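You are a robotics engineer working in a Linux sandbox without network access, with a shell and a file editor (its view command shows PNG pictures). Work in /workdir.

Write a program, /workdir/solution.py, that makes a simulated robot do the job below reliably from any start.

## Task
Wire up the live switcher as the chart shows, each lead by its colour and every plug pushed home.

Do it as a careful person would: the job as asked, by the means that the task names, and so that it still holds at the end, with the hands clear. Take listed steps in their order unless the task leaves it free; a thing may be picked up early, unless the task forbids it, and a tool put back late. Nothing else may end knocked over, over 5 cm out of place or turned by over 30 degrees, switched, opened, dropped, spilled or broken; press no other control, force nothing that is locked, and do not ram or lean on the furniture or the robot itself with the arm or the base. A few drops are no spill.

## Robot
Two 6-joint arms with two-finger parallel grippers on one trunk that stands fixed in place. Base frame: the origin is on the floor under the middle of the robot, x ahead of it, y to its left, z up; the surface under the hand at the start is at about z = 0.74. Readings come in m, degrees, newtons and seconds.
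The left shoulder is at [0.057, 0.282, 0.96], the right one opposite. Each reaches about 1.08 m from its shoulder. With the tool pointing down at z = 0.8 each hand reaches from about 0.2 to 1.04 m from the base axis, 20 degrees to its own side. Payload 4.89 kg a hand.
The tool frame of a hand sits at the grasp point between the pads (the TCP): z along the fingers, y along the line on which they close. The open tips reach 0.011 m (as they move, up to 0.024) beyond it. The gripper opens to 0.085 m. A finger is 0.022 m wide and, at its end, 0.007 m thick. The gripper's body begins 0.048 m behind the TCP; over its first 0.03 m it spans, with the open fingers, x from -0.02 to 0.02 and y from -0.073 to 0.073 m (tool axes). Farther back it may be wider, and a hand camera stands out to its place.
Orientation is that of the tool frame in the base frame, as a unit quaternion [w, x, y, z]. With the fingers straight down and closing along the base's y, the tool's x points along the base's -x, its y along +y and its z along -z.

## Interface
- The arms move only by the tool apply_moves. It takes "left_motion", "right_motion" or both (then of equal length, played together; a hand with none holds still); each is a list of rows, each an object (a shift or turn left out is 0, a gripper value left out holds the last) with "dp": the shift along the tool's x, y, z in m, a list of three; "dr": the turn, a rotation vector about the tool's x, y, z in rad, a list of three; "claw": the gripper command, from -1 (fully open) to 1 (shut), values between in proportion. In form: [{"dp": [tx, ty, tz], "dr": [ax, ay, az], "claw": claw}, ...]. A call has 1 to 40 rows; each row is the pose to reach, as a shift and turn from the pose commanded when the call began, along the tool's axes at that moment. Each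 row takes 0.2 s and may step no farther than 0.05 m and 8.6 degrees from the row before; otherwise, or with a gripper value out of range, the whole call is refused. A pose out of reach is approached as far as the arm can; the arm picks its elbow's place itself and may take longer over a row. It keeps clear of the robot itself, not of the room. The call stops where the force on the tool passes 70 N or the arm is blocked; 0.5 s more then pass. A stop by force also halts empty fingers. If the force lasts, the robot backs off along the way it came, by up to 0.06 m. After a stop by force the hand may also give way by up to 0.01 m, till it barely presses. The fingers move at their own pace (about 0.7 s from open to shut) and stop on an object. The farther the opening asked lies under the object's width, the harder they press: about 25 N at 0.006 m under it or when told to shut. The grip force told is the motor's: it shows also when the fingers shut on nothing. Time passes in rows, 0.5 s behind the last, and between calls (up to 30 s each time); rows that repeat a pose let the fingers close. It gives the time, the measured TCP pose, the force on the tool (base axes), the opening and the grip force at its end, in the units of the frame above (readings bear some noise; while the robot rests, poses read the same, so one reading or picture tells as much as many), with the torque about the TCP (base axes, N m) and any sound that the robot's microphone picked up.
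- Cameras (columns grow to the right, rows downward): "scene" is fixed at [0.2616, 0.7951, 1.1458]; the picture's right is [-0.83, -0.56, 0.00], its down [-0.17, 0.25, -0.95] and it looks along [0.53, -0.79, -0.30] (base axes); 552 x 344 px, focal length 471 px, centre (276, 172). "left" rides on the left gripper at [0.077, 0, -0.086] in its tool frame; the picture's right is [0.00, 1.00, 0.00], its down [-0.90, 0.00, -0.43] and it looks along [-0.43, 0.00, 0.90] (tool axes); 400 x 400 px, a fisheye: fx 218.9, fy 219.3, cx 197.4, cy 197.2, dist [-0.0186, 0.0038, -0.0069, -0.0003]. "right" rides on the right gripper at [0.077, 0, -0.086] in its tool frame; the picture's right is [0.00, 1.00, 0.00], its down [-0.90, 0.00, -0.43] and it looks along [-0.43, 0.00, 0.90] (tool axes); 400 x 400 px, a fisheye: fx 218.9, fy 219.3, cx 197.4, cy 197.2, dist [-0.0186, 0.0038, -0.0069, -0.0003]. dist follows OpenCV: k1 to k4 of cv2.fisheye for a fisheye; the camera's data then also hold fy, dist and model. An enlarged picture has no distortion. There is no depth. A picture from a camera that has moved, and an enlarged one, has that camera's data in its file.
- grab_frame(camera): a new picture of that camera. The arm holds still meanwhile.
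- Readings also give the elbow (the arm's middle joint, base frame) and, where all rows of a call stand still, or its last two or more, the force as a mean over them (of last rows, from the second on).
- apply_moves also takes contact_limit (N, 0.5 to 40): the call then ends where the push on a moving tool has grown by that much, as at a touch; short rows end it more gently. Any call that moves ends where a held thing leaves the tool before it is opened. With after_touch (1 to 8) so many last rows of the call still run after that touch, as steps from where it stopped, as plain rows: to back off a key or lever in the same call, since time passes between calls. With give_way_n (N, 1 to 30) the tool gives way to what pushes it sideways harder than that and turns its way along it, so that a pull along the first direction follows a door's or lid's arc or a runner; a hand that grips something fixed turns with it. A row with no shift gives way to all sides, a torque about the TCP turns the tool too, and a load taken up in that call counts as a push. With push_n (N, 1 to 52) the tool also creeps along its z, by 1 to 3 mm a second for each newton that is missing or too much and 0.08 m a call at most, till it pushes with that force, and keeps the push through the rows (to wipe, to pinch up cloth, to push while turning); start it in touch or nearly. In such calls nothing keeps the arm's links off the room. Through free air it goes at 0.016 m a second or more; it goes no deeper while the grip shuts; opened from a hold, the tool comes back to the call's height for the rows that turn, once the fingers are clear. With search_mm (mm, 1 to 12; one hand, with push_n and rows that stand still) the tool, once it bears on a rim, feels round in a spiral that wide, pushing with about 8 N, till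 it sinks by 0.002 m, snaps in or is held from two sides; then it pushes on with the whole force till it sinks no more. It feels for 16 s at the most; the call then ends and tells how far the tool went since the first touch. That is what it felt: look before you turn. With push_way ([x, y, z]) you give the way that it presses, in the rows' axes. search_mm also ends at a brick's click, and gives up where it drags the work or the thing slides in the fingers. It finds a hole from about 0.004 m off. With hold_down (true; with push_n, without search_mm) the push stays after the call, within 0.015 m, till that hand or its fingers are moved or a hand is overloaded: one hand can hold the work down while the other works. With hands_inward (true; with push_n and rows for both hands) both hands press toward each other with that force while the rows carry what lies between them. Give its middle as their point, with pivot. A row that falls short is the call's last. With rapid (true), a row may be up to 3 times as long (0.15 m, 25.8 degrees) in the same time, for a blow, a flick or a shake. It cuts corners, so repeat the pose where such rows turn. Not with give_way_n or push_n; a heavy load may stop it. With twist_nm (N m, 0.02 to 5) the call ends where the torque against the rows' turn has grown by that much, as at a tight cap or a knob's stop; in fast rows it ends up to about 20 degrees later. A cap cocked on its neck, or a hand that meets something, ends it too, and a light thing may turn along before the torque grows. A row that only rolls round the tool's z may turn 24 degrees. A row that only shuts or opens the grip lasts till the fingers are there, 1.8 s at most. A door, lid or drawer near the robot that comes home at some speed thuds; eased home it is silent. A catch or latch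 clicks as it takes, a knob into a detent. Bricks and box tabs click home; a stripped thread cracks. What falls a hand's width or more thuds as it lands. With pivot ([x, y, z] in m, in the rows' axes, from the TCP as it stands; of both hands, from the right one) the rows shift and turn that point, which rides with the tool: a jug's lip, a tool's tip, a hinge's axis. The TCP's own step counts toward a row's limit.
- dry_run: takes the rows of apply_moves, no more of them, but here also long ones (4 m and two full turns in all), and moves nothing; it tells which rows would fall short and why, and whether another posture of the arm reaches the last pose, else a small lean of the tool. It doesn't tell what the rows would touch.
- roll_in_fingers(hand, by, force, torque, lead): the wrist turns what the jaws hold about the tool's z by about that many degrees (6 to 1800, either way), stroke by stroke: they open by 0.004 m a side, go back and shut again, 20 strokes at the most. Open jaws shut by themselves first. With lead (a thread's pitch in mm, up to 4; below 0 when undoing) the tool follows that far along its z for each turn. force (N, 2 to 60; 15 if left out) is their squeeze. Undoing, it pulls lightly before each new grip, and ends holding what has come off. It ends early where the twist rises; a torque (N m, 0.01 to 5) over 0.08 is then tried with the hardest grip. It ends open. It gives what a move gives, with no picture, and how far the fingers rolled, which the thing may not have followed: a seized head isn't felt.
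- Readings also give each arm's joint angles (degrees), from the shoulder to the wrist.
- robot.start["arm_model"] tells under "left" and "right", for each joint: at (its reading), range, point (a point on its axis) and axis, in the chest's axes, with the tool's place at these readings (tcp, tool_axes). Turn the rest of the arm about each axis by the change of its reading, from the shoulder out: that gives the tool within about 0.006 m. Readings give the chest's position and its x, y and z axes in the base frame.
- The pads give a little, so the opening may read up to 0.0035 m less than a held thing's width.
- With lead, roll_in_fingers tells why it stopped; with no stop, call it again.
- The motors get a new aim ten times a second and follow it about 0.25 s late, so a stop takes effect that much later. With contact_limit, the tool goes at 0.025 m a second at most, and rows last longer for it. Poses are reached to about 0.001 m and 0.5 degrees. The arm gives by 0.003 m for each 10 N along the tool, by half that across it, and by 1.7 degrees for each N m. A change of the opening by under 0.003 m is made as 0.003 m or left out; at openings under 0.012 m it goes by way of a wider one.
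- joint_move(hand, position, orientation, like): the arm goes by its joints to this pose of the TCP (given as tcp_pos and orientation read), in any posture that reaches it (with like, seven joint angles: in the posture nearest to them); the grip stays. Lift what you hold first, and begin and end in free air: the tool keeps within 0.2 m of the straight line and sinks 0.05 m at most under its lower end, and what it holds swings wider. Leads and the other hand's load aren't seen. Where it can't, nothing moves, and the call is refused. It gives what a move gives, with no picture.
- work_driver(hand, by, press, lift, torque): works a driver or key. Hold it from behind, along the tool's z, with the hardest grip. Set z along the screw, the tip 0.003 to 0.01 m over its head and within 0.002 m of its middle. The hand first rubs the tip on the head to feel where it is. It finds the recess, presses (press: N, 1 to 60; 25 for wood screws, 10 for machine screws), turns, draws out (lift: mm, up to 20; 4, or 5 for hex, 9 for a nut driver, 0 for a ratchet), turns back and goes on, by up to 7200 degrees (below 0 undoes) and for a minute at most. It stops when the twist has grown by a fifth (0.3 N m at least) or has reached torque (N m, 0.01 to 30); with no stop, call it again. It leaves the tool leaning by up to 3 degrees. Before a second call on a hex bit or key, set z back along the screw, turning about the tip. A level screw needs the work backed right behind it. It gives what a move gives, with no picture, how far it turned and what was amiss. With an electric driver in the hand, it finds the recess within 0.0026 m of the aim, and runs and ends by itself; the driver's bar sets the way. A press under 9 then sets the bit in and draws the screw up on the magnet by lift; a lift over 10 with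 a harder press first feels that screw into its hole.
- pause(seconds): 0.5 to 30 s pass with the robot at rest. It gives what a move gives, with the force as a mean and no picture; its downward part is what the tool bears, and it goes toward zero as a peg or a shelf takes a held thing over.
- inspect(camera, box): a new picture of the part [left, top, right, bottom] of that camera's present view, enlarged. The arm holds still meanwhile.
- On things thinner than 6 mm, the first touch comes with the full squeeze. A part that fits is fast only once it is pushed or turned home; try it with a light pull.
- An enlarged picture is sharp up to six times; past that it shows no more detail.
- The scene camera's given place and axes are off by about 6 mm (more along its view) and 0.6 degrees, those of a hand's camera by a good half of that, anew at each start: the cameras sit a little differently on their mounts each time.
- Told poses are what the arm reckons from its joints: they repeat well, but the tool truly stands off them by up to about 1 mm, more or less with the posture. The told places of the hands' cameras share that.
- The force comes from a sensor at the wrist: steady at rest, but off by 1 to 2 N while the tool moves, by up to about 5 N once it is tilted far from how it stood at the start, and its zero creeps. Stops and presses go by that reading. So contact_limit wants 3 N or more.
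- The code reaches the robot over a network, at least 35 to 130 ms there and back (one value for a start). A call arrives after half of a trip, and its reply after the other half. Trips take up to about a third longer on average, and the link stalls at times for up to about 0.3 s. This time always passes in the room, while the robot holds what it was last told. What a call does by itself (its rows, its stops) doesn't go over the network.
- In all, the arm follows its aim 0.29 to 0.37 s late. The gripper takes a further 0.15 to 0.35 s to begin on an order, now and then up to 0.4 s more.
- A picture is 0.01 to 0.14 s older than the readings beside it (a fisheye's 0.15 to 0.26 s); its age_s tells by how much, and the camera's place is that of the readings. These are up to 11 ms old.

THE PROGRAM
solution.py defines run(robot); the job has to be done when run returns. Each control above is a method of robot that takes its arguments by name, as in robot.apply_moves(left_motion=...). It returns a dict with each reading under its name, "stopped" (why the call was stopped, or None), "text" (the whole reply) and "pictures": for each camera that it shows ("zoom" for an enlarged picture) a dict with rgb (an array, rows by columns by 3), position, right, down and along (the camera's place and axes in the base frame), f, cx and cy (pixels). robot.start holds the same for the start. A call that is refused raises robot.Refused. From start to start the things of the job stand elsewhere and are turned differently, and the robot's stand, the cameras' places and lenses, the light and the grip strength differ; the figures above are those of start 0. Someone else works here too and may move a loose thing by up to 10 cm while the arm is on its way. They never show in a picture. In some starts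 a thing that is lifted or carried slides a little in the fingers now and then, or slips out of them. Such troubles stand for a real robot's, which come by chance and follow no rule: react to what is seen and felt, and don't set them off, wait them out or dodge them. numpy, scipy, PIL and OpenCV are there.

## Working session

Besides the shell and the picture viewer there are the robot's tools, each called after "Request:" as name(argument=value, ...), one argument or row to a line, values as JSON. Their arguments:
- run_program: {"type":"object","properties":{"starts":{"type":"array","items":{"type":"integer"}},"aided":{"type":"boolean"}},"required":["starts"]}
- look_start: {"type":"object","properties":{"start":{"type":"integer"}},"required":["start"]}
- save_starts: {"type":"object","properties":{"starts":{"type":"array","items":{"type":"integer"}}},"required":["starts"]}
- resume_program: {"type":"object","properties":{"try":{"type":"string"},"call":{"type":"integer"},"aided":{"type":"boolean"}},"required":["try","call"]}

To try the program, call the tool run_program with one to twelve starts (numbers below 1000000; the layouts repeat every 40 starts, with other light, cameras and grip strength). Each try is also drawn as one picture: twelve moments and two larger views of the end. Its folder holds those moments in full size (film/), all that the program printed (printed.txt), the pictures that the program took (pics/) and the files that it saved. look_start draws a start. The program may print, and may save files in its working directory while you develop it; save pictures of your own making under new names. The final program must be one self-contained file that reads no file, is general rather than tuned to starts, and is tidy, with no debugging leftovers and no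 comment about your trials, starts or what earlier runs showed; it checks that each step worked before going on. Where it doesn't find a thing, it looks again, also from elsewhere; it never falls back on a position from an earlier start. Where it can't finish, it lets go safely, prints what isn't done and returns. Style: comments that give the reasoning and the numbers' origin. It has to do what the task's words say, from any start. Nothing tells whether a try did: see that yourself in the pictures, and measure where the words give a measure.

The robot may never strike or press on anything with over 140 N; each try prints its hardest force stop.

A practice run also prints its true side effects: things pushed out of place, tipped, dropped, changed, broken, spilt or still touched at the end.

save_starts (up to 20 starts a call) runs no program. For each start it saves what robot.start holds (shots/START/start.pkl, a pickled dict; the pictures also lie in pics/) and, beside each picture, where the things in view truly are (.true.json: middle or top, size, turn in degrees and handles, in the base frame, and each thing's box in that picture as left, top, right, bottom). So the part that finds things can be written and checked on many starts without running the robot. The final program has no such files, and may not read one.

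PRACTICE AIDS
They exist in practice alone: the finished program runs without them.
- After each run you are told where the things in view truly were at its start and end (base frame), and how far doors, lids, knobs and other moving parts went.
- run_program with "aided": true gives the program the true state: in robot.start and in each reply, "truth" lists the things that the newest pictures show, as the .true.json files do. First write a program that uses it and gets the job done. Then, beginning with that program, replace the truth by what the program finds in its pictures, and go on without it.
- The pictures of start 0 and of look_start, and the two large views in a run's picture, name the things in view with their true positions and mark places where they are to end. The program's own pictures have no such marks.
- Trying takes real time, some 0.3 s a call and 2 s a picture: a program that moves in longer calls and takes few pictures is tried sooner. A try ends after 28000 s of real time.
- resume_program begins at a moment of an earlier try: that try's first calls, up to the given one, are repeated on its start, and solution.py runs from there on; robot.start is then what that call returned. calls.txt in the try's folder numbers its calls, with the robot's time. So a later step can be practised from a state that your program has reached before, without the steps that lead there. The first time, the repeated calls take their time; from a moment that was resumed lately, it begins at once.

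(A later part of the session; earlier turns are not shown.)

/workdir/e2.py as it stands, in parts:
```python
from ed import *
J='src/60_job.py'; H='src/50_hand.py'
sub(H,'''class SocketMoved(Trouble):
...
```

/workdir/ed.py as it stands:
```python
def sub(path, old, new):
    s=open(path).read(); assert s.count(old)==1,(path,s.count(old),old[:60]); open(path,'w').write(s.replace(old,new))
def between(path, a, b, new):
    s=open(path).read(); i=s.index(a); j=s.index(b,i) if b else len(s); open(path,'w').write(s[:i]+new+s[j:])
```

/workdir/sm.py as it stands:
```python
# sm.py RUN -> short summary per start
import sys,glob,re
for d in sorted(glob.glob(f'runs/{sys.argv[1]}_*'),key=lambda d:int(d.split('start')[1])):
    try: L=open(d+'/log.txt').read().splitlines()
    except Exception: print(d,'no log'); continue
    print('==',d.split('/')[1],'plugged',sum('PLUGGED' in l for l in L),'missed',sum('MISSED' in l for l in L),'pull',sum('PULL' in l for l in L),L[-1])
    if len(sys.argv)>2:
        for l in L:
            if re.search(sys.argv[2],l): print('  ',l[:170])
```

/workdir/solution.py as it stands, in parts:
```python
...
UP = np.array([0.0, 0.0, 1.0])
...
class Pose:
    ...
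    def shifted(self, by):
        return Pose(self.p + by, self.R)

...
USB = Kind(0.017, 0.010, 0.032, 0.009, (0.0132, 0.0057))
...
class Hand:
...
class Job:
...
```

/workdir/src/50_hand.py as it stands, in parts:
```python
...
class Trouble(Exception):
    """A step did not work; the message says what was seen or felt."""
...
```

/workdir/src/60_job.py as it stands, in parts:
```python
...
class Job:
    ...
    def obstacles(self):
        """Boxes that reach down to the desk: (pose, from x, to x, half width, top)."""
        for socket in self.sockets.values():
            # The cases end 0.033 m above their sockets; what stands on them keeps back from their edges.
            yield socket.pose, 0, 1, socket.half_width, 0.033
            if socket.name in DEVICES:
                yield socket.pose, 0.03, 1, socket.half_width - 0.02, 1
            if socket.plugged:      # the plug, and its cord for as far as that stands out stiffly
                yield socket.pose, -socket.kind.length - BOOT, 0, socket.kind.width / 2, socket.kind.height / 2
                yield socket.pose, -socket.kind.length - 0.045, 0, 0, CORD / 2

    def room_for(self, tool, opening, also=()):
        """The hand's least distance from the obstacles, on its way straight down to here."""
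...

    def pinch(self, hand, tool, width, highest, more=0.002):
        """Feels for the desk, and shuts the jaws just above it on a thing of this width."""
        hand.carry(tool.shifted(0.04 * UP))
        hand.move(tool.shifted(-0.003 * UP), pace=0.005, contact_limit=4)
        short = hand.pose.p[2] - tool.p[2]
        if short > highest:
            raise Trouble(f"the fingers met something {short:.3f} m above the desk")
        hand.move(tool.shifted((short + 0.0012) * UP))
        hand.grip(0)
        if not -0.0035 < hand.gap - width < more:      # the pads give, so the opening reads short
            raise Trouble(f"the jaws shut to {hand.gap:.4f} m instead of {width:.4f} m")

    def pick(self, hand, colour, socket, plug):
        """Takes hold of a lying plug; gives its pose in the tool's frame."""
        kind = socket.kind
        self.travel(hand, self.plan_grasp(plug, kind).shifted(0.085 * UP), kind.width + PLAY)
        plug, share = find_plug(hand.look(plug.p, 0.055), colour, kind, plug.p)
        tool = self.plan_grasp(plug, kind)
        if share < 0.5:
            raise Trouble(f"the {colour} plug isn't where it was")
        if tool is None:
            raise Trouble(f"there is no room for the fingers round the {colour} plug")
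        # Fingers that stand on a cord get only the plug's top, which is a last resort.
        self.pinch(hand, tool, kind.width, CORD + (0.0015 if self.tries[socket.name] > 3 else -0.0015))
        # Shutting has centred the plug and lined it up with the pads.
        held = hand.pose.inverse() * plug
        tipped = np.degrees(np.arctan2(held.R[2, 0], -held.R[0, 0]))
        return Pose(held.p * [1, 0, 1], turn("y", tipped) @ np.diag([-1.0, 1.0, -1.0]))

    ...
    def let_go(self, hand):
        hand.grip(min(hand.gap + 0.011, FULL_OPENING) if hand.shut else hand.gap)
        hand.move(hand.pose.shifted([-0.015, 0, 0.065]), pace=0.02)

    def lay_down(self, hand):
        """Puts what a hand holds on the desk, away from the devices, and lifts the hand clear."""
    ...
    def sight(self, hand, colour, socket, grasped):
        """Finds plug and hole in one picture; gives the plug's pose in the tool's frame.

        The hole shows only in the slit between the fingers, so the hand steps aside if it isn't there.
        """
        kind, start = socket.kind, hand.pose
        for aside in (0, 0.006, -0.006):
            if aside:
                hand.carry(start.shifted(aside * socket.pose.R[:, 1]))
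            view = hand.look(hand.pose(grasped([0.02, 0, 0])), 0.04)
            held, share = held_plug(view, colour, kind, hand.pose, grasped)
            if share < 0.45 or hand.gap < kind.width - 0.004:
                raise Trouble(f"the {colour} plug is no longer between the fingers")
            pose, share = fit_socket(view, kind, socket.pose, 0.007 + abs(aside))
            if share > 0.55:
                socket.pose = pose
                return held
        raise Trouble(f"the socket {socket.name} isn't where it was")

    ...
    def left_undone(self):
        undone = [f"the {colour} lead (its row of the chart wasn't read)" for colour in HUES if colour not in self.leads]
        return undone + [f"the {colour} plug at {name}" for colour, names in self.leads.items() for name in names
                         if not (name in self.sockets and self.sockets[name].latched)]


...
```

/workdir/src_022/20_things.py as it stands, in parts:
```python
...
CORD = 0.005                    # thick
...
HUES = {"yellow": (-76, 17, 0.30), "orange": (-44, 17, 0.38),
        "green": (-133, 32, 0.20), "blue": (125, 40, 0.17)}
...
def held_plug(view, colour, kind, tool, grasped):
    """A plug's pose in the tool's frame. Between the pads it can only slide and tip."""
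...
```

```bash
cd /workdir && grep -v 'socket \|touch\|held' runs/023_start10/log.txt | cut -c1-230 | head -70; ls runs/023_start10 runs/023_start10/film
```

```text
[2 t=3] calib left [ 4.4 -1.6 -1.6] [150. 162. 165.]
[4 t=6] calib right [-2.8  0.6 -1.2] [154. 171. 189.]
[27 t=25] sockets MICROPHONE OUT 0.839 0.184 -4; sw CAM 1 0.845 0.002 -1; sw PHONES 0.845 0.043 -1; sw MIC 0.846 0.085 -0; CAMERA OUT 0.846 0.315 -0; sw OUT 0.852 -0.082 0; sw CAM 2 0.852 -0.040 0; RECORDER USB 0.818 -0.216 -1; sw
[40 t=34] chart yellow CAMERA OUT SWITCHER CAM 2; orange RECORDER USB SWITCHER USB; green MICROPHONE OUT SWITCHER MIC; blue MONITOR IN SWITCHER OUT
[54 t=46] survey y 0.763 0.042 -11, 0.835 0.425 -11; o 0.799 -0.036 -20, 0.734 -0.233 -19; g 0.740 0.100 10, 0.706 0.307 9; b 0.770 -0.080 -2, 0.751 -0.472 -1
[54 t=46] CHOOSE orange SWITCHER USB (0.7986 -0.0355 0.7441) y-20.0 p1.1 r5.3
[62 t=70]   pinched right 1.5 above, gap 0.0168 (0.7973 -0.0339 0.7668) y161.2 p15.1 r179.9
[74 t=99]   call {'push_n': 20} [0.8304, -0.1253, 0.8022] [-19.0, -1.7, 1.1] None ['heard: snap']
[74 t=99]   PLUGGED SWITCHER USB (0.8516 -0.1253 0.7800) [11.9 -0.2 -0.4] 1.3deg
[88 t=111] survey y 0.763 0.042 -11, 0.835 0.425 -10; o 0.723 -0.323 -23; g 0.740 0.100 9, 0.706 0.308 9; b 0.779 -0.220 -29, 0.755 -0.477 29
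[88 t=111] CHOOSE green SWITCHER MIC (0.7401 0.1004 0.7458) y9.3 p0.5 r0.0
[95 t=131]   pinched left 1.4 above, gap 0.0139 (0.7341 0.0989 0.7667) y-170.3 p15.2 r-180.0
[107 t=156]   call {'push_n': 20} [0.8213, 0.0843, 0.7999] [-8.3, 1.8, 2.0] None []
[108 t=159]   call {'push_n': 26} [0.8292, 0.0841, 0.7998] [-24.7, 4.1, 5.5] None ['heard: snap']
[108 t=159]   PLUGGED SWITCHER MIC (0.8522 0.0842 0.7800) [33.3  0.3  0. ] 1.2deg
[122 t=171] survey y 0.763 0.041 -12, 0.835 0.425 -10; o 0.723 -0.323 -23; g 0.710 0.306 40; b 0.779 -0.219 -33, 0.754 -0.477 29
[122 t=171] CHOOSE blue SWITCHER OUT (0.7791 -0.2193 0.7460) y-32.9 p1.6 r-1.0
[128 t=190]   pinched right 1.4 above, gap 0.0201 (0.7700 -0.2178 0.7667) y150.9 p15.3 r179.9
[140 t=222]   call {'push_n': 20} [0.8255, -0.083, 0.7975] [-13.0, -2.0, 0.6] None ['heard: snap']
[140 t=222]   PLUGGED SWITCHER OUT (0.8529 -0.0831 0.7800) [10.7 -0.2 -0.6] 0.7deg
[153 t=233] survey y 0.762 0.042 -11, 0.835 0.425 -11; o 0.724 -0.333 -28; g 0.710 0.306 40; b 0.754 -0.476 -7
[153 t=233] CHOOSE yellow SWITCHER CAM 2 (0.7625 0.0418 0.7445) y-11.3 p1.1 r1.7
[159 t=252]   pinched left 0.7 above, gap 0.0201 (0.7575 0.0436 0.7660) y169.3 p14.9 r179.9
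[171 t=281]   call {'push_n': 20} [0.8279, -0.0422, 0.8001] [-19.9, 4.3, 3.7] None ['heard: snap']
[171 t=281]   PLUGGED SWITCHER CAM 2 (0.8511 -0.0421 0.7800) [11.1 -0.3  0.3] 1.0deg
[182 t=292] survey y 0.807 0.396 15; o 0.724 -0.333 -28; g 0.711 0.305 42; b 0.755 -0.476 -7
[182 t=292] CHOOSE orange RECORDER USB (0.7242 -0.3327 0.7447) y-28.2 p0.9 r1.1
[188 t=311]   pinched right 1.2 above, gap 0.0172 (0.7174 -0.3303 0.7665) y151.4 p14.8 r179.9
[201 t=340]   call {'push_n': 20} [0.7981, -0.2149, 0.8018] [-10.7, -0.8, 1.9] None ['heard: snap']
[201 t=340]   PLUGGED RECORDER USB (0.8197 -0.2155 0.7800) [14.4  0.5 -0.2] 0.6deg
[212 t=351] survey y 0.807 0.395 15; g 0.712 0.305 42; b 0.755 -0.475 -8
[212 t=351] CHOOSE green MICROPHONE OUT (0.7115 0.3051 0.7458) y42.2 p-0.3 r-0.0
[216 t=365] TROUBLE the fingers met something 0.005 m above the desk
[236 t=386] sockets MICROPHONE OUT 0.838 0.184 -4; sw CAM 1 0.846 0.002 -0; sw PHONES 0.846 0.043 -0; sw MIC 0.852 0.084 -0; CAMERA OUT 0.846 0.315 -1; sw OUT 0.853 -0.083 0; sw CAM 2 0.851 -0.042 -0; RECORDER USB 0.820 -0.215 -1;
[245 t=393] survey y 0.806 0.395 14; g 0.712 0.304 41; b 0.754 -0.475 -7
[245 t=393] CHOOSE green MICROPHONE OUT (0.7121 0.3043 0.7459) y41.2 p-0.4 r-0.0
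[250 t=408] TROUBLE the fingers met something 0.005 m above the desk
[271 t=429] sockets MICROPHONE OUT 0.838 0.184 -4; sw CAM 1 0.846 0.002 -0; sw PHONES 0.847 0.043 -0; sw MIC 0.852 0.084 -0; CAMERA OUT 0.845 0.315 -1; sw OUT 0.853 -0.083 0; sw CAM 2 0.851 -0.042 -0; RECORDER USB 0.820 -0.215 -1;
[278 t=437] survey y 0.806 0.395 14; g 0.712 0.304 41; b 0.754 -0.476 -8
[278 t=437] CHOOSE green MICROPHONE OUT (0.7125 0.3037 0.7459) y40.6 p-0.3 r-0.0
[278 t=437] PULL CLEAR
[289 t=460]   pinched left 1.6 above, gap 0.0036 (0.7098 0.1751 0.7669) y140.0 p15.1 r179.8
[290 t=467]   call {'contact_limit': 5} [0.6781, 0.0966, 0.8278] [3.2, 0.5, -0.8] stopped in row 18 (left hand): the force on the tool changed by as much as was asked; the commanded pose now l []
[304 t=486] survey y 0.804 0.388 19; g 0.702 0.193 11; b 0.755 -0.476 -8
[304 t=486] CHOOSE blue MONITOR IN (0.7545 -0.4755 0.7448) y-7.6 p-0.3 r2.8
[310 t=503]   pinched right 1.0 above, gap 0.0201 (0.7459 -0.4747 0.7663) y173.3 p15.0 r-180.0
[323 t=531]   call {'push_n': 20} [0.8295, -0.3699, 0.8012] [-15.6, -0.2, 0.7] None ['heard: snap']
[323 t=531]   PLUGGED MONITOR IN (0.8498 -0.3699 0.7800) [11.4  0.1 -0.3] 1.1deg
[330 t=542] survey y 0.803 0.388 19; g 0.702 0.193 11
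[330 t=542] CHOOSE green MICROPHONE OUT (0.7022 0.1930 0.7456) y10.8 p0.2 r0.0
[336 t=558]   pinched left 1.4 above, gap 0.0135 (0.6966 0.1917 0.7667) y-169.3 p14.8 r-179.9
[349 t=583]   call {'push_n': 20} [0.809, 0.1864, 0.8003] [-14.1, 3.4, 5.6] None []
[350 t=586]   call {'push_n': 26} [0.8273, 0.1851, 0.7993] [-9.7, 0.9, 3.1] None ['heard: snap']
[350 t=586]   PLUGGED MICROPHONE OUT (0.8504 0.1835 0.7800) [39.6 -0.4 -0.5] 0.6deg
[357 t=597] survey y 0.803 0.388 19
[357 t=597] CHOOSE yellow CAMERA OUT (0.8034 0.3878 0.7449) y18.8 p1.4 r1.2
[364 t=612]   pinched left 1.0 above, gap 0.0201 (0.7968 0.3858 0.7663) y-161.8 p15.1 r179.7
[377 t=641]   call {'push_n': 20} [0.828, 0.3144, 0.8002] [-16.1, 2.0, 3.6] None ['heard: snap']
[377 t=641]   PLUGGED CAMERA OUT (0.8509 0.3142 0.7800) [11.7  0.   0.3] 0.7deg
[382 t=651]   check yellow 0.98 [-5.2 -5.2 -0.5] plug 3.7 face 3.5
[385 t=660]   call {'push_n': 20} [0.8214, -0.048, 0.8] [-21.7, -4.9, 3.7] None []
[386 t=663]   call {'push_n': 26} [0.8218, -0.0475, 0.8] [-25.6, -3.4, 3.9] None []
[387 t=666]   call {'push_n': 32} [0.8245, -0.0448, 0.7995] [-31.9, -0.2, 4.7] None []
[388 t=669]   call {'push_n': 32} [0.8246, -0.0447, 0.7995] [-31.4, -0.3, 4.9] None []
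[389 t=672]   call {'push_n': 1} [0.8238, -0.0451, 0.7991] [0.4, 6.3, 0.6] None []
[390 t=673]   call {'contact_limit': 5} [0.8235, -0.0451, 0.799] [2.2, 3.3, 0.6] stopped in row 4 (right hand): the force on the tool changed by as much as was asked; the commanded pose now l []
[390 t=673]   PLUGGED SWITCHER CAM 2 (0.8492 -0.0427 0.7800) [  10.4 -359.5   -0.9] 4.4deg
[395 t=680]   check yellow 0.97 [ 0.6  0.4 -2. ] plug -0.4 face -0.5
[398 t=684]   check orange 0.97 [ 1.6  0.4 -0.1] plug -0.2 face -2.0
[401 t=688]   check orange 0.97 [-0.1 -1.5 -0.1] plug 0.8 face 2.0
runs/023_start10:
calls.txt
film
film.png
log.txt
pics
printed.txt
solution.py
views.pkl

runs/023_start10/film:
00_0s.png
01_21s.png
02_60s.png
03_94s.png
04_121s.png
05_180s.png
06_226s.png
07_327s.png
08_408s.png
09_514s.png
10_706s.png
11_749s.png
```

```bash
cd /workdir && cat > dev/fault.py <<'E'


# ---- development only: spoil the first attempt at some sockets
_seen = Counter()
_push_home = Job.push_home
_touch = Job.touch
_press = Hand.press
_F = {'weak': False, 'off': 0, 'n': 0}
_insert = Job.insert
def _ins(self, hand, colour, socket, grasped):
    _seen[socket.name] += 1
    first = _seen[socket.name] == 1
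    _F['weak'] = first and socket.name in ('SWITCHER MIC', 'CAMERA OUT', 'SWITCHER USB')
    _F['off'] = 0.0035 if first and socket.name in ('MICROPHONE OUT', 'SWITCHER CAM 2', 'RECORDER USB') else 0
    _F['n'] = 0
    return _insert(self, hand, colour, socket, grasped)
Job.insert = _ins
def _ph(self, hand, socket, held):
    try: return _push_home(self, hand, socket, held)
    finally: _F['weak'] = False
Job.push_home = _ph
def _pr(self, force, way): return _press(self, min(force, 7) if _F['weak'] else force, way)
Hand.press = _pr
def _to(self, hand, mouth, way):
    _F['n'] += 1
    if _F['n'] == 2 and _F['off']: mouth = mouth.shifted(-_F['off'] * UP)
    return _touch(self, hand, mouth, way)
Job.touch = _to
E
cat build.py; python3 build.py dev/fault.py dev/log.py && tail -5 solution.py
```

```text
import sys,glob
# usage: build.py [devfile...]  -> solution.py
parts=[open(f).read() for f in sorted(glob.glob('src/*.py'))]+[open(f).read() for f in sys.argv[1:]]
open('solution.py','w').write(''.join(parts))
compile(open('solution.py').read(),'solution.py','exec')
    _p = print
    g['print'] = lambda *a, **k: None if (not k and (str(a[0]).startswith('chart') or 'snapped' in str(a[0]))) else _p(*[str(x)[:70] if not k else x for x in a], **k)
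    try: _run(R())
    finally:
        pickle.dump(_L['views'], open('views.pkl', 'wb')); _say('cpu', round(_time.process_time()))
```

Request:
run_program(
  starts=[26,27,28,29],
  aided=true,
)

```text
start 26: the program ran to its end; ended at 721 s after 410 calls; force stops 0; side effects: none; picture: runs/024_start26/film.png
truly, at the start (base frame, m): yellow lead middle [0.663, 0.228, 0.743]; yellow plug middle [0.72, 0.439, 0.746], turned -78.0 degrees; yellow plug middle [0.799, 0.057, 0.746], turned -78.0 degrees; green lead middle [0.69, 0.237, 0.743]; green plug middle [0.78, 0.331, 0.747], turned -98.0 degrees; green plug middle [0.752, 0.123, 0.747], turned -98.0 degrees; blue lead middle [0.651, -0.269, 0.743]; blue plug middle [0.742, -0.071, 0.746], turned -88.0 degrees; blue plug middle [0.754, -0.461, 0.746], turned -88.0 degrees; orange lead middle [0.725, -0.246, 0.743]; orange plug middle [0.786, -0.139, 0.745], turned -87.0 degrees; orange plug middle [0.796, -0.348, 0.745], turned -87.0 degrees; monitor middle [0.919, -0.37, 0.842], turned -90.0 degrees; recorder middle [0.882, -0.221, 0.775], turned -87.0 degrees; remote camera middle [0.918, 0.31, 0.817], turned -90.0 degrees
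truly, at the end (base frame, m): yellow lead middle [0.721, 0.133, 0.757]; yellow plug middle [0.832, 0.31, 0.78], turned -90.0 degrees; yellow plug middle [0.834, -0.042, 0.78], turned -90.0 degrees; green lead middle [0.747, 0.13, 0.771]; green plug middle [0.845, 0.18, 0.78], turned -90.0 degrees; green plug middle [0.845, 0.084, 0.78], turned -89.0 degrees; blue lead middle [0.707, -0.225, 0.758]; blue plug middle [0.834, -0.083, 0.78], turned -90.0 degrees; blue plug middle [0.834, -0.37, 0.78], turned -90.0 degrees; orange lead middle [0.748, -0.168, 0.769]; orange plug middle [0.834, -0.125, 0.78], turned -91.0 degrees; orange plug middle [0.834, -0.217, 0.78], turned -90.0 degrees; remote camera middle [0.918, 0.31, 0.817], turned -90.0 degrees; desk microphone middle [0.921, 0.18, 0.872], turned -90.0 degrees; recorder middle [0.92, -0.218, 0.775], turned -90.0 degrees; monitor middle [0.92, -0.37, 0.842], turned -90.0 degrees
done: every plug is home

start 27: the program ran to its end; ended at 1123 s after 647 calls; force stops 0; side effects: none; picture: runs/024_start27/film.png
truly, at the start (base frame, m): yellow lead middle [0.606, 0.17, 0.743]; yellow plug middle [0.696, 0.37, 0.746], turned -87.0 degrees; yellow plug middle [0.713, -0.02, 0.746], turned -87.0 degrees; green lead middle [0.707, 0.137, 0.743]; green plug middle [0.78, 0.245, 0.747], turned -88.0 degrees; green plug middle [0.788, 0.035, 0.747], turned -88.0 degrees; blue lead middle [0.633, -0.247, 0.743]; blue plug middle [0.75, -0.063, 0.746], turned -96.0 degrees; blue plug middle [0.711, -0.451, 0.746], turned -96.0 degrees; orange lead middle [0.695, -0.229, 0.743]; orange plug middle [0.793, -0.154, 0.745], turned -110.0 degrees; orange plug middle [0.72, -0.351, 0.745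], turned -110.0 degrees; monitor middle [0.908, -0.388, 0.842], turned -98.0 degrees; recorder middle [0.919, -0.225, 0.775], turned -90.0 degrees
truly, at the end (base frame, m): yellow lead middle [0.723, 0.137, 0.757]; yellow plug middle [0.834, 0.315, 0.78], turned -90.0 degrees; yellow plug middle [0.834, -0.041, 0.78], turned -90.0 degrees; green lead middle [0.747, 0.13, 0.772]; green plug middle [0.845, 0.18, 0.78], turned -90.0 degrees; green plug middle [0.845, 0.085, 0.78], turned -89.0 degrees; blue lead middle [0.701, -0.219, 0.757]; blue plug middle [0.834, -0.083, 0.78], turned -90.0 degrees; blue plug middle [0.823, -0.375, 0.78], turned -98.0 degrees; orange lead middle [0.749, -0.171, 0.767]; orange plug middle [0.834, -0.125, 0.78], turned -91.0 degrees; orange plug middle [0.834, -0.225, 0.78], turned -90.0 degrees; desk microphone middle [0.921, 0.18, 0.872], turned -90.0 degrees; remote camera middle [0.92, 0.315, 0.817], turned -90.0 degrees; recorder middle [0.92, -0.225, 0.775], turned -90.0 degrees; monitor middle [0.908, -0.388, 0.842], turned -98.0 degrees
once more, as the yellow plug didn't go into SWITCHER CAM 2
once more, as the green plug is no longer between the fingers
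once more, as the orange plug is no longer between the fingers
done: every plug is home

start 28: the program ran to its end; ended at 1105 s after 600 calls; force stops 0; side effects: none; picture: runs/024_start28/film.png
truly, at the start (base frame, m): yellow lead middle [0.654, 0.179, 0.743]; yellow plug middle [0.708, 0.39, 0.746], turned -78.0 degrees; yellow plug middle [0.792, 0.009, 0.746], turned -78.0 degrees; green lead middle [0.675, 0.182, 0.743]; green plug middle [0.736, 0.297, 0.747], turned -82.0 degrees; green plug middle [0.766, 0.089, 0.747], turned -82.0 degrees; blue lead middle [0.702, -0.224, 0.744]; blue plug middle [0.799, -0.044, 0.746], turned -102.0 degrees; blue plug middle [0.777, -0.434, 0.746], turned -98.0 degrees; orange lead middle [0.711, -0.209, 0.744]; orange plug middle [0.812, -0.139, 0.745], turned -112.0 degrees; orange plug middle [0.739, -0.325, 0.746], turned -106.0 degrees; desk microphone middle [0.911, 0.181, 0.872], turned -87.0 degrees; remote camera middle [0.92, 0.315, 0.817], turned -90.0 degrees; switcher middle [0.919, -0.02, 0.78], turned -90.0 degrees
truly, at the end (base frame, m): yellow lead middle [0.723, 0.136, 0.758]; yellow plug middle [0.834, 0.314, 0.78], turned -90.0 degrees; yellow plug middle [0.834, -0.041, 0.78], turned -90.0 degrees; green lead middle [0.747, 0.129, 0.771]; green plug middle [0.844, 0.18, 0.78], turned -88.0 degrees; green plug middle [0.845, 0.084, 0.78], turned -90.0 degrees; blue lead middle [0.715, -0.248, 0.758]; blue plug middle [0.834, -0.083, 0.78], turned -91.0 degrees; blue plug middle [0.834, -0.371, 0.779], turned -90.0 degrees; orange lead middle [0.748, -0.169, 0.768]; orange plug middle [0.834, -0.125, 0.78], turned -92.0 degrees; orange plug middle [0.834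, -0.226, 0.78], turned -90.0 degrees; desk microphone middle [0.919, 0.183, 0.872], turned -88.0 degrees; remote camera middle [0.92, 0.315, 0.817], turned -90.0 degrees; recorder middle [0.92, -0.226, 0.775], turned -90.0 degrees; monitor middle [0.92, -0.37, 0.842], turned -90.0 degrees
once more, as the yellow plug didn't go into SWITCHER CAM 2
done: every plug is home

start 29: the program ran to its end; ended at 783 s after 419 calls; force stops 0; side effects: none; picture: runs/024_start29/film.png
truly, at the start (base frame, m): yellow lead middle [0.66, 0.188, 0.743]; yellow plug middle [0.786, 0.366, 0.746], turned -98.0 degrees; yellow plug middle [0.729, -0.02, 0.746], turned -98.0 degrees; green lead middle [0.681, 0.12, 0.743]; green plug middle [0.755, 0.227, 0.747], turned -88.0 degrees; green plug middle [0.76, 0.017, 0.747], turned -89.0 degrees; blue lead middle [0.611, -0.26, 0.743]; blue plug middle [0.706, -0.063, 0.746], turned -89.0 degrees; blue plug middle [0.712, -0.453, 0.746], turned -89.0 degrees; orange lead middle [0.667, -0.266, 0.743]; orange plug middle [0.76, -0.184, 0.745], turned -106.0 degrees; orange plug middle [0.701, -0.386, 0.745], turned -106.0 degrees; recorder middle [0.919, -0.275, 0.775], turned -90.0 degrees; monitor middle [0.904, -0.429, 0.842], turned -94.0 degrees
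truly, at the end (base frame, m): yellow lead middle [0.724, 0.09, 0.756]; yellow plug middle [0.83, 0.273, 0.779], turned -90.0 degrees; yellow plug middle [0.834, -0.091, 0.78], turned -90.0 degrees; green lead middle [0.747, 0.075, 0.772]; green plug middle [0.845, 0.121, 0.78], turned -90.0 degrees; green plug middle [0.845, 0.034, 0.78], turned -90.0 degrees; blue lead middle [0.699, -0.271, 0.757]; blue plug middle [0.834, -0.133, 0.78], turned -90.0 degrees; blue plug middle [0.818, -0.423, 0.779], turned -93.0 degrees; orange lead middle [0.749, -0.222, 0.766]; orange plug middle [0.834, -0.175, 0.78], turned -92.0 degrees; orange plug middle [0.834, -0.275, 0.779], turned -90.0 degrees; monitor middle [0.904, -0.429, 0.842], turned -94.0 degrees; remote camera middle [0.916, 0.273, 0.817], turned -90.0 degrees; desk microphone middle [0.921, 0.121, 0.872], turned -90.0 degrees; recorder middle [0.92, -0.275, 0.775], turned -90.0 degrees
done: every plug is home
```

```bash
cd /workdir && python3 sm.py 024 'MISSED|STUCK|TROUBLE' | cut -c1-200; grep -n -m1 'CHOOSE yellow SWITCHER' runs/024_start28/log.txt; awk '/CHOOSE yellow SWITCHER/{c++} c==1' runs/024_start28/log.txt | cut -c1-190 | head -75
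```

```text
== 024_start26 plugged 8 missed 6 pull 0 [410 t=721] cpu 39
   [74 t=96]   MISSED SWITCHER USB (0.8533 -0.1247 0.7800) [-6.3  0.  -0.5] 0.3deg
   [158 t=241]   MISSED SWITCHER CAM 2 (0.8509 -0.0419 0.7800) [-8.  -0.1 -3.9] 0.2deg
   [205 t=327]   MISSED SWITCHER MIC (0.8687 0.0843 0.7800) [10.4 -0.2  0.4] 0.1deg
   [255 t=423]   MISSED RECORDER USB (0.8516 -0.2183 0.7800) [30.5 -0.3 -3.9] 0.4deg
   [303 t=510]   MISSED MICROPHONE OUT (0.8511 0.1799 0.7800) [-5.9 -0.1 -4.3] 0.4deg
   [375 t=655]   MISSED CAMERA OUT (0.8522 0.3101 0.7800) [-3.9 -0.2 -0.3] 0.5deg
== 024_start27 plugged 8 missed 10 pull 0 [647 t=1123] cpu 66
   [82 t=101]   MISSED SWITCHER USB (0.8531 -0.1256 0.7800) [-6.4 -0.2 -0. ] 0.3deg
   [134 t=193]   MISSED SWITCHER MIC (0.8687 0.0844 0.7800) [ 9.7  0.1 -0.4] 0.3deg
   [222 t=359]   MISSED SWITCHER CAM 2 (0.8639 -0.0408 0.7800) [ 5.1  0.2 -3.9] 0.2deg
   [241 t=397]   MISSED SWITCHER CAM 2 (0.8612 -0.0413 0.7800) [-6.5 -0.4 -0.3] 0.2deg
   [262 t=435]   MISSED SWITCHER CAM 2 (0.8589 -0.0412 0.7800) [-6.   0.3 -0.3] 0.3deg
   [282 t=473]   MISSED SWITCHER CAM 2 (0.8586 -0.0396 0.7800) [-8.3 -0.5  0. ] 0.5deg
   [296 t=505]   MISSED SWITCHER CAM 2 (0.8579 -0.0438 0.7800) [-7.5 -0.4 -0.8] 0.2deg
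   [297 t=507] TROUBLE the yellow plug didn't go into SWITCHER CAM 2
   [393 t=677]   MISSED MICROPHONE OUT (0.8779 0.1787 0.7800) [18.6 -0.3 -2.1] 0.3deg
   [396 t=680] TROUBLE the green plug is no longer between the fingers
   [455 t=783]   MISSED RECORDER USB (0.8650 -0.2256 0.7800) [ 7.1 -0.3 -3.8] 0.2deg
   [458 t=785] TROUBLE the orange plug is no longer between the fingers
   [606 t=1049]   MISSED CAMERA OUT (0.8536 0.3150 0.7800) [-6.   0.5 -0.1] 0.2deg
== 024_start28 plugged 9 missed 11 pull 0 [600 t=1105] cpu 58
   [73 t=97]   MISSED SWITCHER USB (0.8523 -0.1252 0.7800) [-6.  -0.  -0.3] 0.5deg
   [122 t=182]   MISSED SWITCHER MIC (0.8681 0.0847 0.7800) [10.4  0.2 -0.4] 0.3deg
   [211 t=345]   MISSED SWITCHER CAM 2 (0.8659 -0.0407 0.7800) [ 6.5 -0.4 -4. ] 0.3deg
   [235 t=386]   MISSED SWITCHER CAM 2 (0.8617 -0.0410 0.7800) [-7.4  0.2 -0.3] 0.2deg
   [254 t=421]   MISSED SWITCHER CAM 2 (0.8603 -0.0403 0.7800) [-7.8  0.4 -0.3] 0.3deg
   [273 t=457]   MISSED SWITCHER CAM 2 (0.8613 -0.0389 0.7800) [-7.4 -0.4  0.1] 0.2deg
   [291 t=494]   MISSED SWITCHER CAM 2 (0.8614 -0.0430 0.7800) [-8.   0.  -0.6] 0.2deg
   [292 t=496] TROUBLE the yellow plug didn't go into SWITCHER CAM 2
   [380 t=658]   STUCK MICROPHONE OUT (0.8560 0.1812 0.7800) [45.5  1.9 -3.6] 0.6deg
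   [423 t=751]   MISSED RECORDER USB (0.8642 -0.2249 0.7800) [ 3.6 -0.1 -3.5] 0.2deg
   [440 t=783]   MISSED RECORDER USB (0.8579 -0.2250 0.7800) [-3.2  0.5  0.4] 0.4deg
   [457 t=814]   STUCK RECORDER USB (0.8502 -0.2250 0.7800) [ 5.  -0.2 -2.6] 0.1deg
   [469 t=841]   MISSED RECORDER USB (0.8684 -0.2261 0.7800) [-4.2 -1.7 -3.2] 4.2deg
   [556 t=1009]   MISSED CAMERA OUT (0.8537 0.3149 0.7800) [-4.5  0.3  0.3] 0.3deg
== 024_start29 plugged 9 missed 5 pull 0 [419 t=783] cpu 36
   [78 t=108]   MISSED SWITCHER MIC (0.8674 0.0342 0.7800) [8.8 0.3 0.1] 0.1deg
   [131 t=205]   MISSED SWITCHER USB (0.8530 -0.1747 0.7800) [-5.  -0.3  0. ] 0.4deg
   [211 t=359]   MISSED SWITCHER CAM 2 (0.8530 -0.0910 0.7800) [-7.4 -0.6 -4.2] 0.4deg
   [261 t=458]   STUCK MICROPHONE OUT (0.8493 0.1199 0.7800) [55.   1.6 -3.7] 0.6deg
   [301 t=546]   MISSED RECORDER USB (0.8518 -0.2747 0.7800) [-6.5 -0.4 -3.2] 0.3deg
   [370 t=682]   MISSED CAMERA OUT (0.8504 0.2726 0.7800) [-6.4 -0.   0.6] 0.3deg
66:[183 t=278] CHOOSE yellow SWITCHER CAM 2 (0.7929 0.0081 0.7453) y12.7 p-0.2 r1.0
[183 t=278] CHOOSE yellow SWITCHER CAM 2 (0.7929 0.0081 0.7453) y12.7 p-0.2 r1.0
[191 t=300]   pinched right 1.3 above, gap 0.02 (0.7853 0.0081 0.7666) y-167.3 p15.1 r179.8
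[194 t=309]   held 0.93 mid (0.7944 -0.0411 0.7802) y-0.1 p-0.3 r-0.3 chg [0.  0.1 0.4] 0deg TRUE [0.794, -0.041, 0.78] y0 tilt91
[194 t=309]   socket 0.97 (0.8507 -0.0412 0.7800) y-0.0 chg [ 0.7 -0.4 -0. ]
[197 t=310]   held 0.97 mid (0.8033 -0.0416 0.7798) y0.0 p0.0 r0.2 chg [0.2 0.1 0.2] 1deg TRUE [0.803, -0.042, 0.78] y0 tilt90
[197 t=310]   socket 0.98 (0.8509 -0.0414 0.7800) y-0.0 chg [ 0.2 -0.2 -0. ]
[200 t=317]   touch [0.5 0.6 0.3]
[203 t=323]   touch [ 1.6  0.2 -3.3]
[204 t=325]   call {'push_n': 20} [0.819, -0.0411, 0.798] [-19.9, -2.5, 3.2] None []
[205 t=328]   call {'push_n': 26} [0.8191, -0.041, 0.798] [-25.3, -4.0, 4.5] None []
[206 t=331]   call {'push_n': 32} [0.8233, -0.0411, 0.796] [-28.3, -2.5, 2.3] None []
[207 t=334]   call {'push_n': 32} [0.8263, -0.041, 0.795] [-29.8, -2.6, 0.9] None []
[208 t=336]   call {'push_n': 32} [0.8302, -0.0411, 0.7944] [-29.0, -3.3, -0.8] None []
[209 t=339]   call {'push_n': 32} [0.8336, -0.0409, 0.7941] [-28.8, -2.6, -1.0] None []
[210 t=342]   call {'push_n': 1} [0.8339, -0.0416, 0.7965] [-1.4, 0.9, -0.7] None []
[211 t=345]   MISSED SWITCHER CAM 2 (0.8659 -0.0407 0.7800) [ 6.5 -0.4 -4. ] 0.3deg
[214 t=347]   held 0.60 mid (0.8051 -0.0424 0.7741) y-0.3 p5.0 r0.3 chg [-7.3  0.  -2.4] 5deg TRUE [0.798, -0.042, 0.776] y0 tilt101
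[214 t=347]   socket 0.00 (0.8659 -0.0407 0.7800) y0.0 chg [0. 0. 0.]
[217 t=350]   held 0.58 mid (0.8063 -0.0356 0.7743) y-0.6 p10.1 r0.3 chg [-5.8  0.1 -2.2] 10deg TRUE [0.797, -0.036, 0.776] y-1 tilt101
[217 t=350]   socket 0.98 (0.8508 -0.0412 0.7800) y-0.0 chg [-15.1  -0.4  -0. ]
[220 t=352]   held 0.51 mid (0.8017 -0.0415 0.7799) y0.4 p-4.8 r-0.5 chg [-7.4  0.  -2.3] 5deg TRUE [0.794, -0.042, 0.78] y0 tilt111
[220 t=352]   socket 0.98 (0.8513 -0.0413 0.7800) y-0.0 chg [ 0.5 -0.1 -0. ]
[223 t=355]   held 0.60 mid (0.8046 -0.0406 0.7802) y-0.2 p4.8 r0.2 chg [-6.   0.1 -2. ] 10deg TRUE [0.796, -0.041, 0.781] y0 tilt106
[223 t=355]   socket 0.95 (0.8508 -0.0413 0.7800) y-0.0 chg [-0.5  0.  -0. ]
[227 t=365]   touch [10.2 -0.5 -0.4]
[230 t=371]   touch [ 1.8  0.2 -0.5]
[231 t=374]   call {'push_n': 20} [0.831, -0.0409, 0.7957] [-20.3, -2.0, 1.1] None []
[232 t=376]   call {'push_n': 26} [0.8316, -0.0412, 0.7961] [-25.5, -2.9, 1.2] None []
[233 t=379]   call {'push_n': 32} [0.8317, -0.0411, 0.7962] [-34.9, -3.3, 2.1] None []
[234 t=382]   call {'push_n': 1} [0.8311, -0.0413, 0.7963] [-3.1, -0.7, -0.9] None []
[235 t=386]   MISSED SWITCHER CAM 2 (0.8617 -0.0410 0.7800) [-7.4  0.2 -0.3] 0.2deg
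[238 t=388]   held 0.57 mid (0.8078 -0.0412 0.7732) y0.2 p0.1 r0.1 chg [-6.   0.1 -2.1] 10deg TRUE [0.799, -0.042, 0.773] y0 tilt111
[238 t=388]   socket 1.00 (0.8508 -0.0411 0.7800) y-0.0 chg [-11.   -0.1  -0. ]
[241 t=390]   held 0.54 mid (0.8017 -0.0421 0.7803) y0.2 p-4.7 r0.1 chg [-7.4  0.1 -2.2] 5deg TRUE [0.794, -0.042, 0.781] y0 tilt111
[241 t=390]   socket 0.97 (0.8516 -0.0412 0.7800) y-0.0 chg [ 0.8 -0.1 -0. ]
[243 t=392]   held 0.52 mid (0.8041 -0.0408 0.7797) y-0.6 p0.1 r-0.2 chg [-6.9  0.  -2.6] 5deg TRUE [0.796, -0.041, 0.781] y-1 tilt106
[243 t=392]   socket 0.97 (0.8508 -0.0411 0.7800) y-0.0 chg [-0.8  0.1 -0. ]
[246 t=401]   touch [8.8 0.4 0.5]
[249 t=407]   touch [1.3 0.5 0.5]
[250 t=409]   call {'push_n': 20} [0.8319, -0.0405, 0.8023] [-19.3, -1.7, 2.2] None []
[251 t=412]   call {'push_n': 26} [0.8329, -0.0402, 0.8014] [-28.2, -4.5, 3.6] None []
[252 t=415]   call {'push_n': 32} [0.833, -0.0402, 0.8014] [-31.0, -2.6, 3.7] None []
[253 t=418]   call {'push_n': 1} [0.8322, -0.0405, 0.8022] [-0.9, -0.6, 0.6] None []
[254 t=421]   MISSED SWITCHER CAM 2 (0.8603 -0.0403 0.7800) [-7.8  0.4 -0.3] 0.3deg
[256 t=423]   held 0.58 mid (0.8079 -0.0411 0.7782) y0.1 p5.5 r0.1 chg [-4.6  0.  -3.1] 10deg TRUE [0.797, -0.041, 0.779] y0 tilt110
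[256 t=423]   socket 0.95 (0.8510 -0.0411 0.7800) y-0.0 chg [-9.3 -0.8 -0. ]
[259 t=426]   held 0.62 mid (0.8016 -0.0419 0.7808) y0.1 p-0.7 r-0.4 chg [-6.5 -0.  -2. ] 10deg TRUE [0.793, -0.042, 0.78] y0 tilt115
[259 t=426]   socket 0.63 (0.8531 -0.0413 0.7800) y-0.0 chg [ 2.1 -0.1  0. ]
[262 t=428]   held 0.62 mid (0.8054 -0.0411 0.7796) y0.1 p-0.4 r0.0 chg [-6.4  0.1 -2.1] 9deg TRUE [0.797, -0.041, 0.779] y0 tilt115
[262 t=428]   socket 0.62 (0.8528 -0.0412 0.7800) y-0.0 chg [-0.3  0.1  0. ]
[265 t=437]   touch [ 8.3 -0.7  0.5]
[268 t=442]   touch [1.7 0.3 0.5]
[269 t=445]   call {'push_n': 20} [0.8314, -0.0389, 0.8] [-21.7, -3.8, 2.3] None []
[270 t=448]   call {'push_n': 26} [0.8315, -0.0389, 0.8001] [-27.7, -2.9, 2.9] None []
[271 t=451]   call {'push_n': 32} [0.8316, -0.0389, 0.8001] [-31.1, -4.0, 3.3] None []
[272 t=453]   call {'push_n': 1} [0.8311, -0.0391, 0.7998] [-3.6, -0.7, 0.0] None []
[273 t=457]   MISSED SWITCHER CAM 2 (0.8613 -0.0389 0.7800) [-7.4 -0.4  0.1] 0.2deg
[275 t=459]   held 0.60 mid (0.8077 -0.0400 0.7773) y0.0 p0.4 r0.0 chg [-6.3  0.1 -2. ] 10deg TRUE [0.799, -0.04, 0.777] y0 tilt114
[275 t=459]   socket 1.00 (0.8514 -0.0412 0.7800) y-0.0 chg [-9.9 -2.3 -0. ]
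[277 t=461]   held 0.57 mid (0.8030 -0.0404 0.7793) y0.0 p-5.2 r0.0 chg [-7.1  0.1 -2.7] 5deg TRUE [0.795, -0.041, 0.78] y0 tilt115
[277 t=461]   socket 0.63 (0.8525 -0.0411 0.7800) y-0.0 chg [1.1 0.1 0. ]
[279 t=464]   held 0.63 mid (0.8057 -0.0417 0.7803) y-0.0 p4.6 r-0.1 chg [-6.2  0.1 -2.3] 9deg TRUE [0.797, -0.042, 0.781] y0 tilt109
[279 t=464]   socket 0.97 (0.8506 -0.0410 0.7800) y-0.0 chg [-1.9  0.  -0. ]
[283 t=474]   touch [10.5  0.5 -0. ]
[286 t=480]   touch [1.5 0.1 0. ]
[287 t=483]   call {'push_n': 20} [0.8313, -0.0429, 0.7987] [-19.5, -2.3, 2.3] None []
[288 t=485]   call {'push_n': 26} [0.8314, -0.0429, 0.7987] [-26.0, -4.1, 3.0] None []
[289 t=488]   call {'push_n': 32} [0.8317, -0.0429, 0.7987] [-31.9, -5.6, 4.0] None []
[290 t=491]   call {'push_n': 1} [0.8308, -0.0429, 0.7987] [-0.4, -0.2, 0.2] None []
[291 t=494]   MISSED SWITCHER CAM 2 (0.8614 -0.0430 0.7800) [-8.   0.  -0.6] 0.2deg
[292 t=496] TROUBLE the yellow plug didn't go into SWITCHER CAM 2
[313 t=528] sockets sw CAM 1 0.851 -0.000 0; MICROPHONE OUT 0.841 0.178 3; sw PHONES 0.851 0.042 -0; sw MIC 0.857 0.085 0; CAMERA OUT 0.849 0.314 0; sw CAM 2 0.851 -0.041 -0; sw OUT 0.851 -0
[323 t=535] survey y 0.709 0.387 26, 0.740 -0.049 -1; o 0.731 -0.343 -30; g 0.730 0.305 30; b 0.780 -0.435 -5
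```

```bash
cd /workdir && cat > t25.py <<'E'
import glob,re,sys
rows=[]
for f in sorted(glob.glob('runs/0[12][0-9]_start*/log.txt')):
    if int(f[5:8])<19: continue
    cur=[]
    for l in open(f):
        m=re.search(r'held ([\d.]+) .*',l)
        if m: cur.append(float(m.group(1)))
        if 'CHOOSE' in l: cur=[]
        m=re.search(r'(PLUGGED|MISSED|STUCK) (\w+ \w+)',l)
        if m and cur: rows.append((min(cur),m.group(1),m.group(2),f[5:16],cur)); cur=[]
rows.sort()
print(len(rows))
for r in rows[:40]: print(r)
E
python3 t25.py; awk '/STUCK/{c++} c==1' runs/024_start29/log.txt | cut -c1-190 | head -14;  awk '/STUCK/{c++} c==2' runs/024_start28/log.txt | cut -c1-190 | head -24
```

```text
413
(0.48, 'MISSED', 'SWITCHER MIC', '023_start8/', [0.48, 0.55])
(0.5, 'MISSED', 'SWITCHER CAM', '024_start27', [0.5, 0.58, 0.63])
(0.51, 'MISSED', 'SWITCHER CAM', '024_start28', [0.6, 0.58, 0.51, 0.6])
(0.51, 'MISSED', 'SWITCHER MIC', '022_start8/', [0.51, 0.52, 0.52])
(0.52, 'MISSED', 'SWITCHER CAM', '024_start28', [0.57, 0.54, 0.52])
(0.53, 'MISSED', 'MICROPHONE OUT', '022_start15', [0.6, 0.74, 0.66, 0.53])
(0.54, 'PLUGGED', 'MONITOR IN', '023_start21', [0.54, 0.67, 0.63])
(0.55, 'MISSED', 'SWITCHER CAM', '024_start27', [0.55])
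(0.56, 'STUCK', 'RECORDER USB', '024_start28', [0.59, 0.56])
(0.57, 'MISSED', 'SWITCHER CAM', '024_start27', [0.57, 0.57, 0.57])
(0.57, 'MISSED', 'SWITCHER CAM', '024_start28', [0.6, 0.57, 0.63])
(0.58, 'MISSED', 'RECORDER USB', '024_start28', [0.65, 0.58])
(0.58, 'MISSED', 'SWITCHER CAM', '024_start28', [0.58, 0.62, 0.62])
(0.6, 'MISSED', 'SWITCHER CAM', '024_start27', [0.6, 0.64, 0.61])
(0.62, 'MISSED', 'MICROPHONE OUT', '022_start10', [0.63, 0.62])
(0.74, 'MISSED', 'SWITCHER MIC', '022_start21', [0.74, 0.74, 0.74])
(0.75, 'PLUGGED', 'RECORDER USB', '022_start18', [0.76, 0.75])
(0.76, 'MISSED', 'RECORDER USB', '020_start10', [0.76, 0.76, 0.76])
(0.77, 'PLUGGED', 'MONITOR IN', '023_start18', [0.89, 0.77])
(0.77, 'PLUGGED', 'RECORDER USB', '024_start26', [0.91, 0.77, 0.88])
(0.78, 'MISSED', 'RECORDER USB', '024_start27', [0.79, 0.78])
(0.79, 'PLUGGED', 'MICROPHONE OUT', '020_start16', [0.79, 0.91])
(0.79, 'PLUGGED', 'RECORDER USB', '024_start27', [0.81, 0.79])
(0.79, 'PLUGGED', 'SWITCHER USB', '023_start23', [0.86, 0.79, 0.89])
(0.8, 'PLUGGED', 'RECORDER USB', '023_start18', [0.82, 0.8])
(0.82, 'PLUGGED', 'MICROPHONE OUT', '022_start18', [0.82, 0.89])
(0.82, 'PLUGGED', 'SWITCHER OUT', '023_start10', [0.82, 0.82])
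(0.83, 'PLUGGED', 'RECORDER USB', '021_start1/', [0.88, 0.83])
(0.83, 'PLUGGED', 'RECORDER USB', '023_start23', [0.83, 0.84])
(0.83, 'PLUGGED', 'SWITCHER MIC', '022_start0/', [0.9, 0.83])
(0.84, 'PLUGGED', 'RECORDER USB', '020_start7/', [0.86, 0.84])
(0.84, 'PLUGGED', 'RECORDER USB', '021_start2/', [0.91, 0.84])
(0.84, 'PLUGGED', 'RECORDER USB', '022_start15', [0.84, 0.88])
(0.84, 'PLUGGED', 'RECORDER USB', '023_start10', [0.84, 0.89])
(0.85, 'PLUGGED', 'RECORDER USB', '020_start5/', [0.85, 0.88])
(0.85, 'PLUGGED', 'RECORDER USB', '020_start6/', [0.85, 0.92])
(0.85, 'PLUGGED', 'RECORDER USB', '023_start15', [0.89, 0.85])
(0.85, 'PLUGGED', 'RECORDER USB', '024_start28', [0.92, 0.92, 0.85])
(0.85, 'PLUGGED', 'SWITCHER CAM', '022_start19', [0.87, 0.85])
(0.86, 'MISSED', 'RECORDER USB', '020_start2/', [0.86, 0.86])
[261 t=458]   STUCK MICROPHONE OUT (0.8493 0.1199 0.7800) [55.   1.6 -3.7] 0.6deg
[266 t=464]   check green 0.99 [-11.4   0.3  -0.5] plug -0.6 face 0.0
[266 t=464]   check green 1.00 [ 8.7  0.3 -0.6] plug -0.6 face 0.0
[269 t=474]   call {'push_n': 20} [0.8201, 0.1204, 0.7996] [-10.6, 1.4, -0.6] None []
[270 t=477]   call {'push_n': 26} [0.8279, 0.1205, 0.7997] [-23.0, 2.1, 4.8] None ['heard: snap']
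[270 t=477]   PLUGGED MICROPHONE OUT (0.8523 0.1200 0.7800) [56.5  2.5 -0.5] 1.3deg
[280 t=488] survey y 0.779 0.345 28; o 0.707 -0.392 -41; b 0.712 -0.455 10
[280 t=488] CHOOSE orange RECORDER USB (0.7071 -0.3915 0.7448) y-40.7 p0.7 r-1.4
[286 t=506]   pinched right 1.8 above, gap 0.0171 (0.7023 -0.3870 0.7671) y139.4 p15.2 r179.9
[288 t=517]   held 0.88 mid (0.7962 -0.2738 0.7803) y-0.8 p-0.4 r0.4 chg [0.  0.2 0.9] 1deg TRUE [0.796, -0.274, 0.78] y-1 tilt91
[288 t=517]   socket 1.00 (0.8505 -0.2752 0.7800) y-0.5 chg [-0.6 -0.3  0. ]
[290 t=519]   held 0.91 mid (0.8030 -0.2747 0.7801) y-0.3 p-0.2 r-0.3 chg [-0.   0.2  1. ] 1deg TRUE [0.803, -0.275, 0.779] y0 tilt91
[290 t=519]   socket 1.00 (0.8506 -0.2753 0.7800) y-0.5 chg [ 0.1 -0.1  0. ]
[293 t=525]   touch [-0.6 -0.1 -0.7]
[457 t=814]   STUCK RECORDER USB (0.8502 -0.2250 0.7800) [ 5.  -0.2 -2.6] 0.1deg
[462 t=820]   check orange 0.97 [-4.6 -6.5 -0.4] plug 14.6 face 0.0
[462 t=820]   check orange 0.95 [15.1 -6.4 -0.1] plug 14.5 face 0.5
[465 t=829]   call {'push_n': 20} [0.8356, -0.2259, 0.8004] [-19.9, 1.7, 3.8] None []
[466 t=832]   call {'push_n': 26} [0.8357, -0.2259, 0.8005] [-27.1, 0.7, 4.8] None []
[467 t=835]   call {'push_n': 32} [0.8359, -0.2258, 0.8006] [-32.9, -0.2, 6.1] None []
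[468 t=838]   call {'push_n': 1} [0.8351, -0.2261, 0.8001] [-0.4, 3.2, 0.0] None []
[469 t=841]   MISSED RECORDER USB (0.8684 -0.2261 0.7800) [-4.2 -1.7 -3.2] 4.2deg
[479 t=851] survey y 0.709 0.386 30; o 0.784 -0.288 5; b 0.780 -0.441 15
[479 t=851] CHOOSE orange RECORDER USB (0.7842 -0.2881 0.7449) y4.6 p0.9 r2.9
[486 t=868]   pinched right 1.7 above, gap 0.0168 (0.7769 -0.2888 0.7670) y-175.2 p15.0 r179.8
[489 t=876]   held 0.92 mid (0.8126 -0.2268 0.7807) y0.1 p-0.5 r0.0 chg [-0.6  0.1  0.8] 0deg TRUE [0.813, -0.227, 0.78] y0 tilt91
[489 t=876]   socket 0.00 (0.8684 -0.2261 0.7800) y0.0 chg [0. 0. 0.]
[491 t=878]   held 0.92 mid (0.8129 -0.2200 0.7800) y0.2 p-0.7 r0.0 chg [-0.4  0.2  0.6] 0deg TRUE [0.813, -0.22, 0.78] y0 tilt91
[491 t=878]   socket 0.81 (0.8507 -0.2255 0.7800) y-0.0 chg [-17.6   0.5  -0. ]
[494 t=880]   held 0.85 mid (0.8027 -0.2255 0.7808) y-0.2 p0.2 r-0.1 chg [-0.6  0.1  0.8] 0deg TRUE [0.803, -0.226, 0.78] y0 tilt90
[494 t=880]   socket 1.00 (0.8511 -0.2255 0.7800) y-0.0 chg [ 0.3 -0.   0. ]
[497 t=886]   touch [-0.   0.1 -0.7]
[500 t=892]   touch [ 1.3 -0.7 -0.2]
[501 t=895]   call {'push_n': 20} [0.8282, -0.2254, 0.8017] [-18.4, -0.8, 3.7] None ['heard: snap']
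[501 t=895]   PLUGGED RECORDER USB (0.8509 -0.2254 0.7800) [10.6  0.2 -0. ] 0.7deg
[509 t=905] survey y 0.709 0.386 30; b 0.780 -0.440 15
[509 t=905] CHOOSE blue MONITOR IN (0.7800 -0.4405 0.7450) y15.2 p0.3 r1.1
[516 t=921]   pinched right 1.5 above, gap 0.02 (0.7721 -0.4424 0.7668) y-164.6 p15.2 r179.9
```

```bash
cd /workdir && python3 - <<'E'
from ed import *
p='src/60_job.py'
sub(p,'''            held, share = held_plug(view, colour, kind, hand.pose, grasped)
            if share < 0.45 or hand.gap < kind.width - 0.004:
                raise Trouble(f"the {colour} plug is no longer between the fingers")
''','''            held, share = held_plug(view, colour, kind, hand.pose, grasped)
            # A plug that sits squarely shows over three quarters of its outline; a poorer fit makes a poor aim.
            if share < (0.45 if self.last_resort(socket) else 0.68) or hand.gap < kind.width - 0.004:
                raise Trouble(f"the {colour} plug doesn't sit squarely between the fingers")
''')
sub(p,'''        # Fingers that stand on a cord get only the plug's top, which is a last resort.
        self.pinch(hand, tool, kind.width, CORD + (0.0015 if self.tries[socket.name] > 3 else -0.0015))
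''','''        # Fingers that stand on a cord get only the plug's top.
        self.pinch(hand, tool, kind.width, CORD + (0.0015 if self.last_resort(socket) else -0.0015))
''')
sub(p,'''    def pinch(self, hand, tool''','''    def last_resort(self, socket):
        """After three failures at a socket, a doubtful grip is tried rather than refused."""
        return self.tries[socket.name] > 3

    def pinch(self, hand, tool''')
sub(p,'''            if socket.plugged:
                self.let_go(hand)
            else:
                self.lay_down(hand)
''','''            if not socket.plugged:
                raise Trouble(f"the {colour} plug came out of {socket.name}")
            self.let_go(hand)
''')
sub(p,'''        undone = [f"the {colour} lead (its row of the chart wasn't read)" for colour in HUES if colour not in self.leads]
        return undone + [f"the {colour} plug at {name}" for colour, names in self.leads.items() for name in names
                         if not (name in self.sockets and self.sockets[name].latched)]
''','''        unread = [f"the {colour} lead, whose row wasn't read" for colour in HUES if colour not in self.leads]
        return unread + [f"the {colour} plug at {name}" for colour, names in self.leads.items() for name in names
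                         if not (name in self.sockets and self.sockets[name].latched)]
''')
E
python3 build.py dev/log.py; awk 'length>120{print FILENAME": "FNR": "length}' src/*.py
```

```text
(no output)
```

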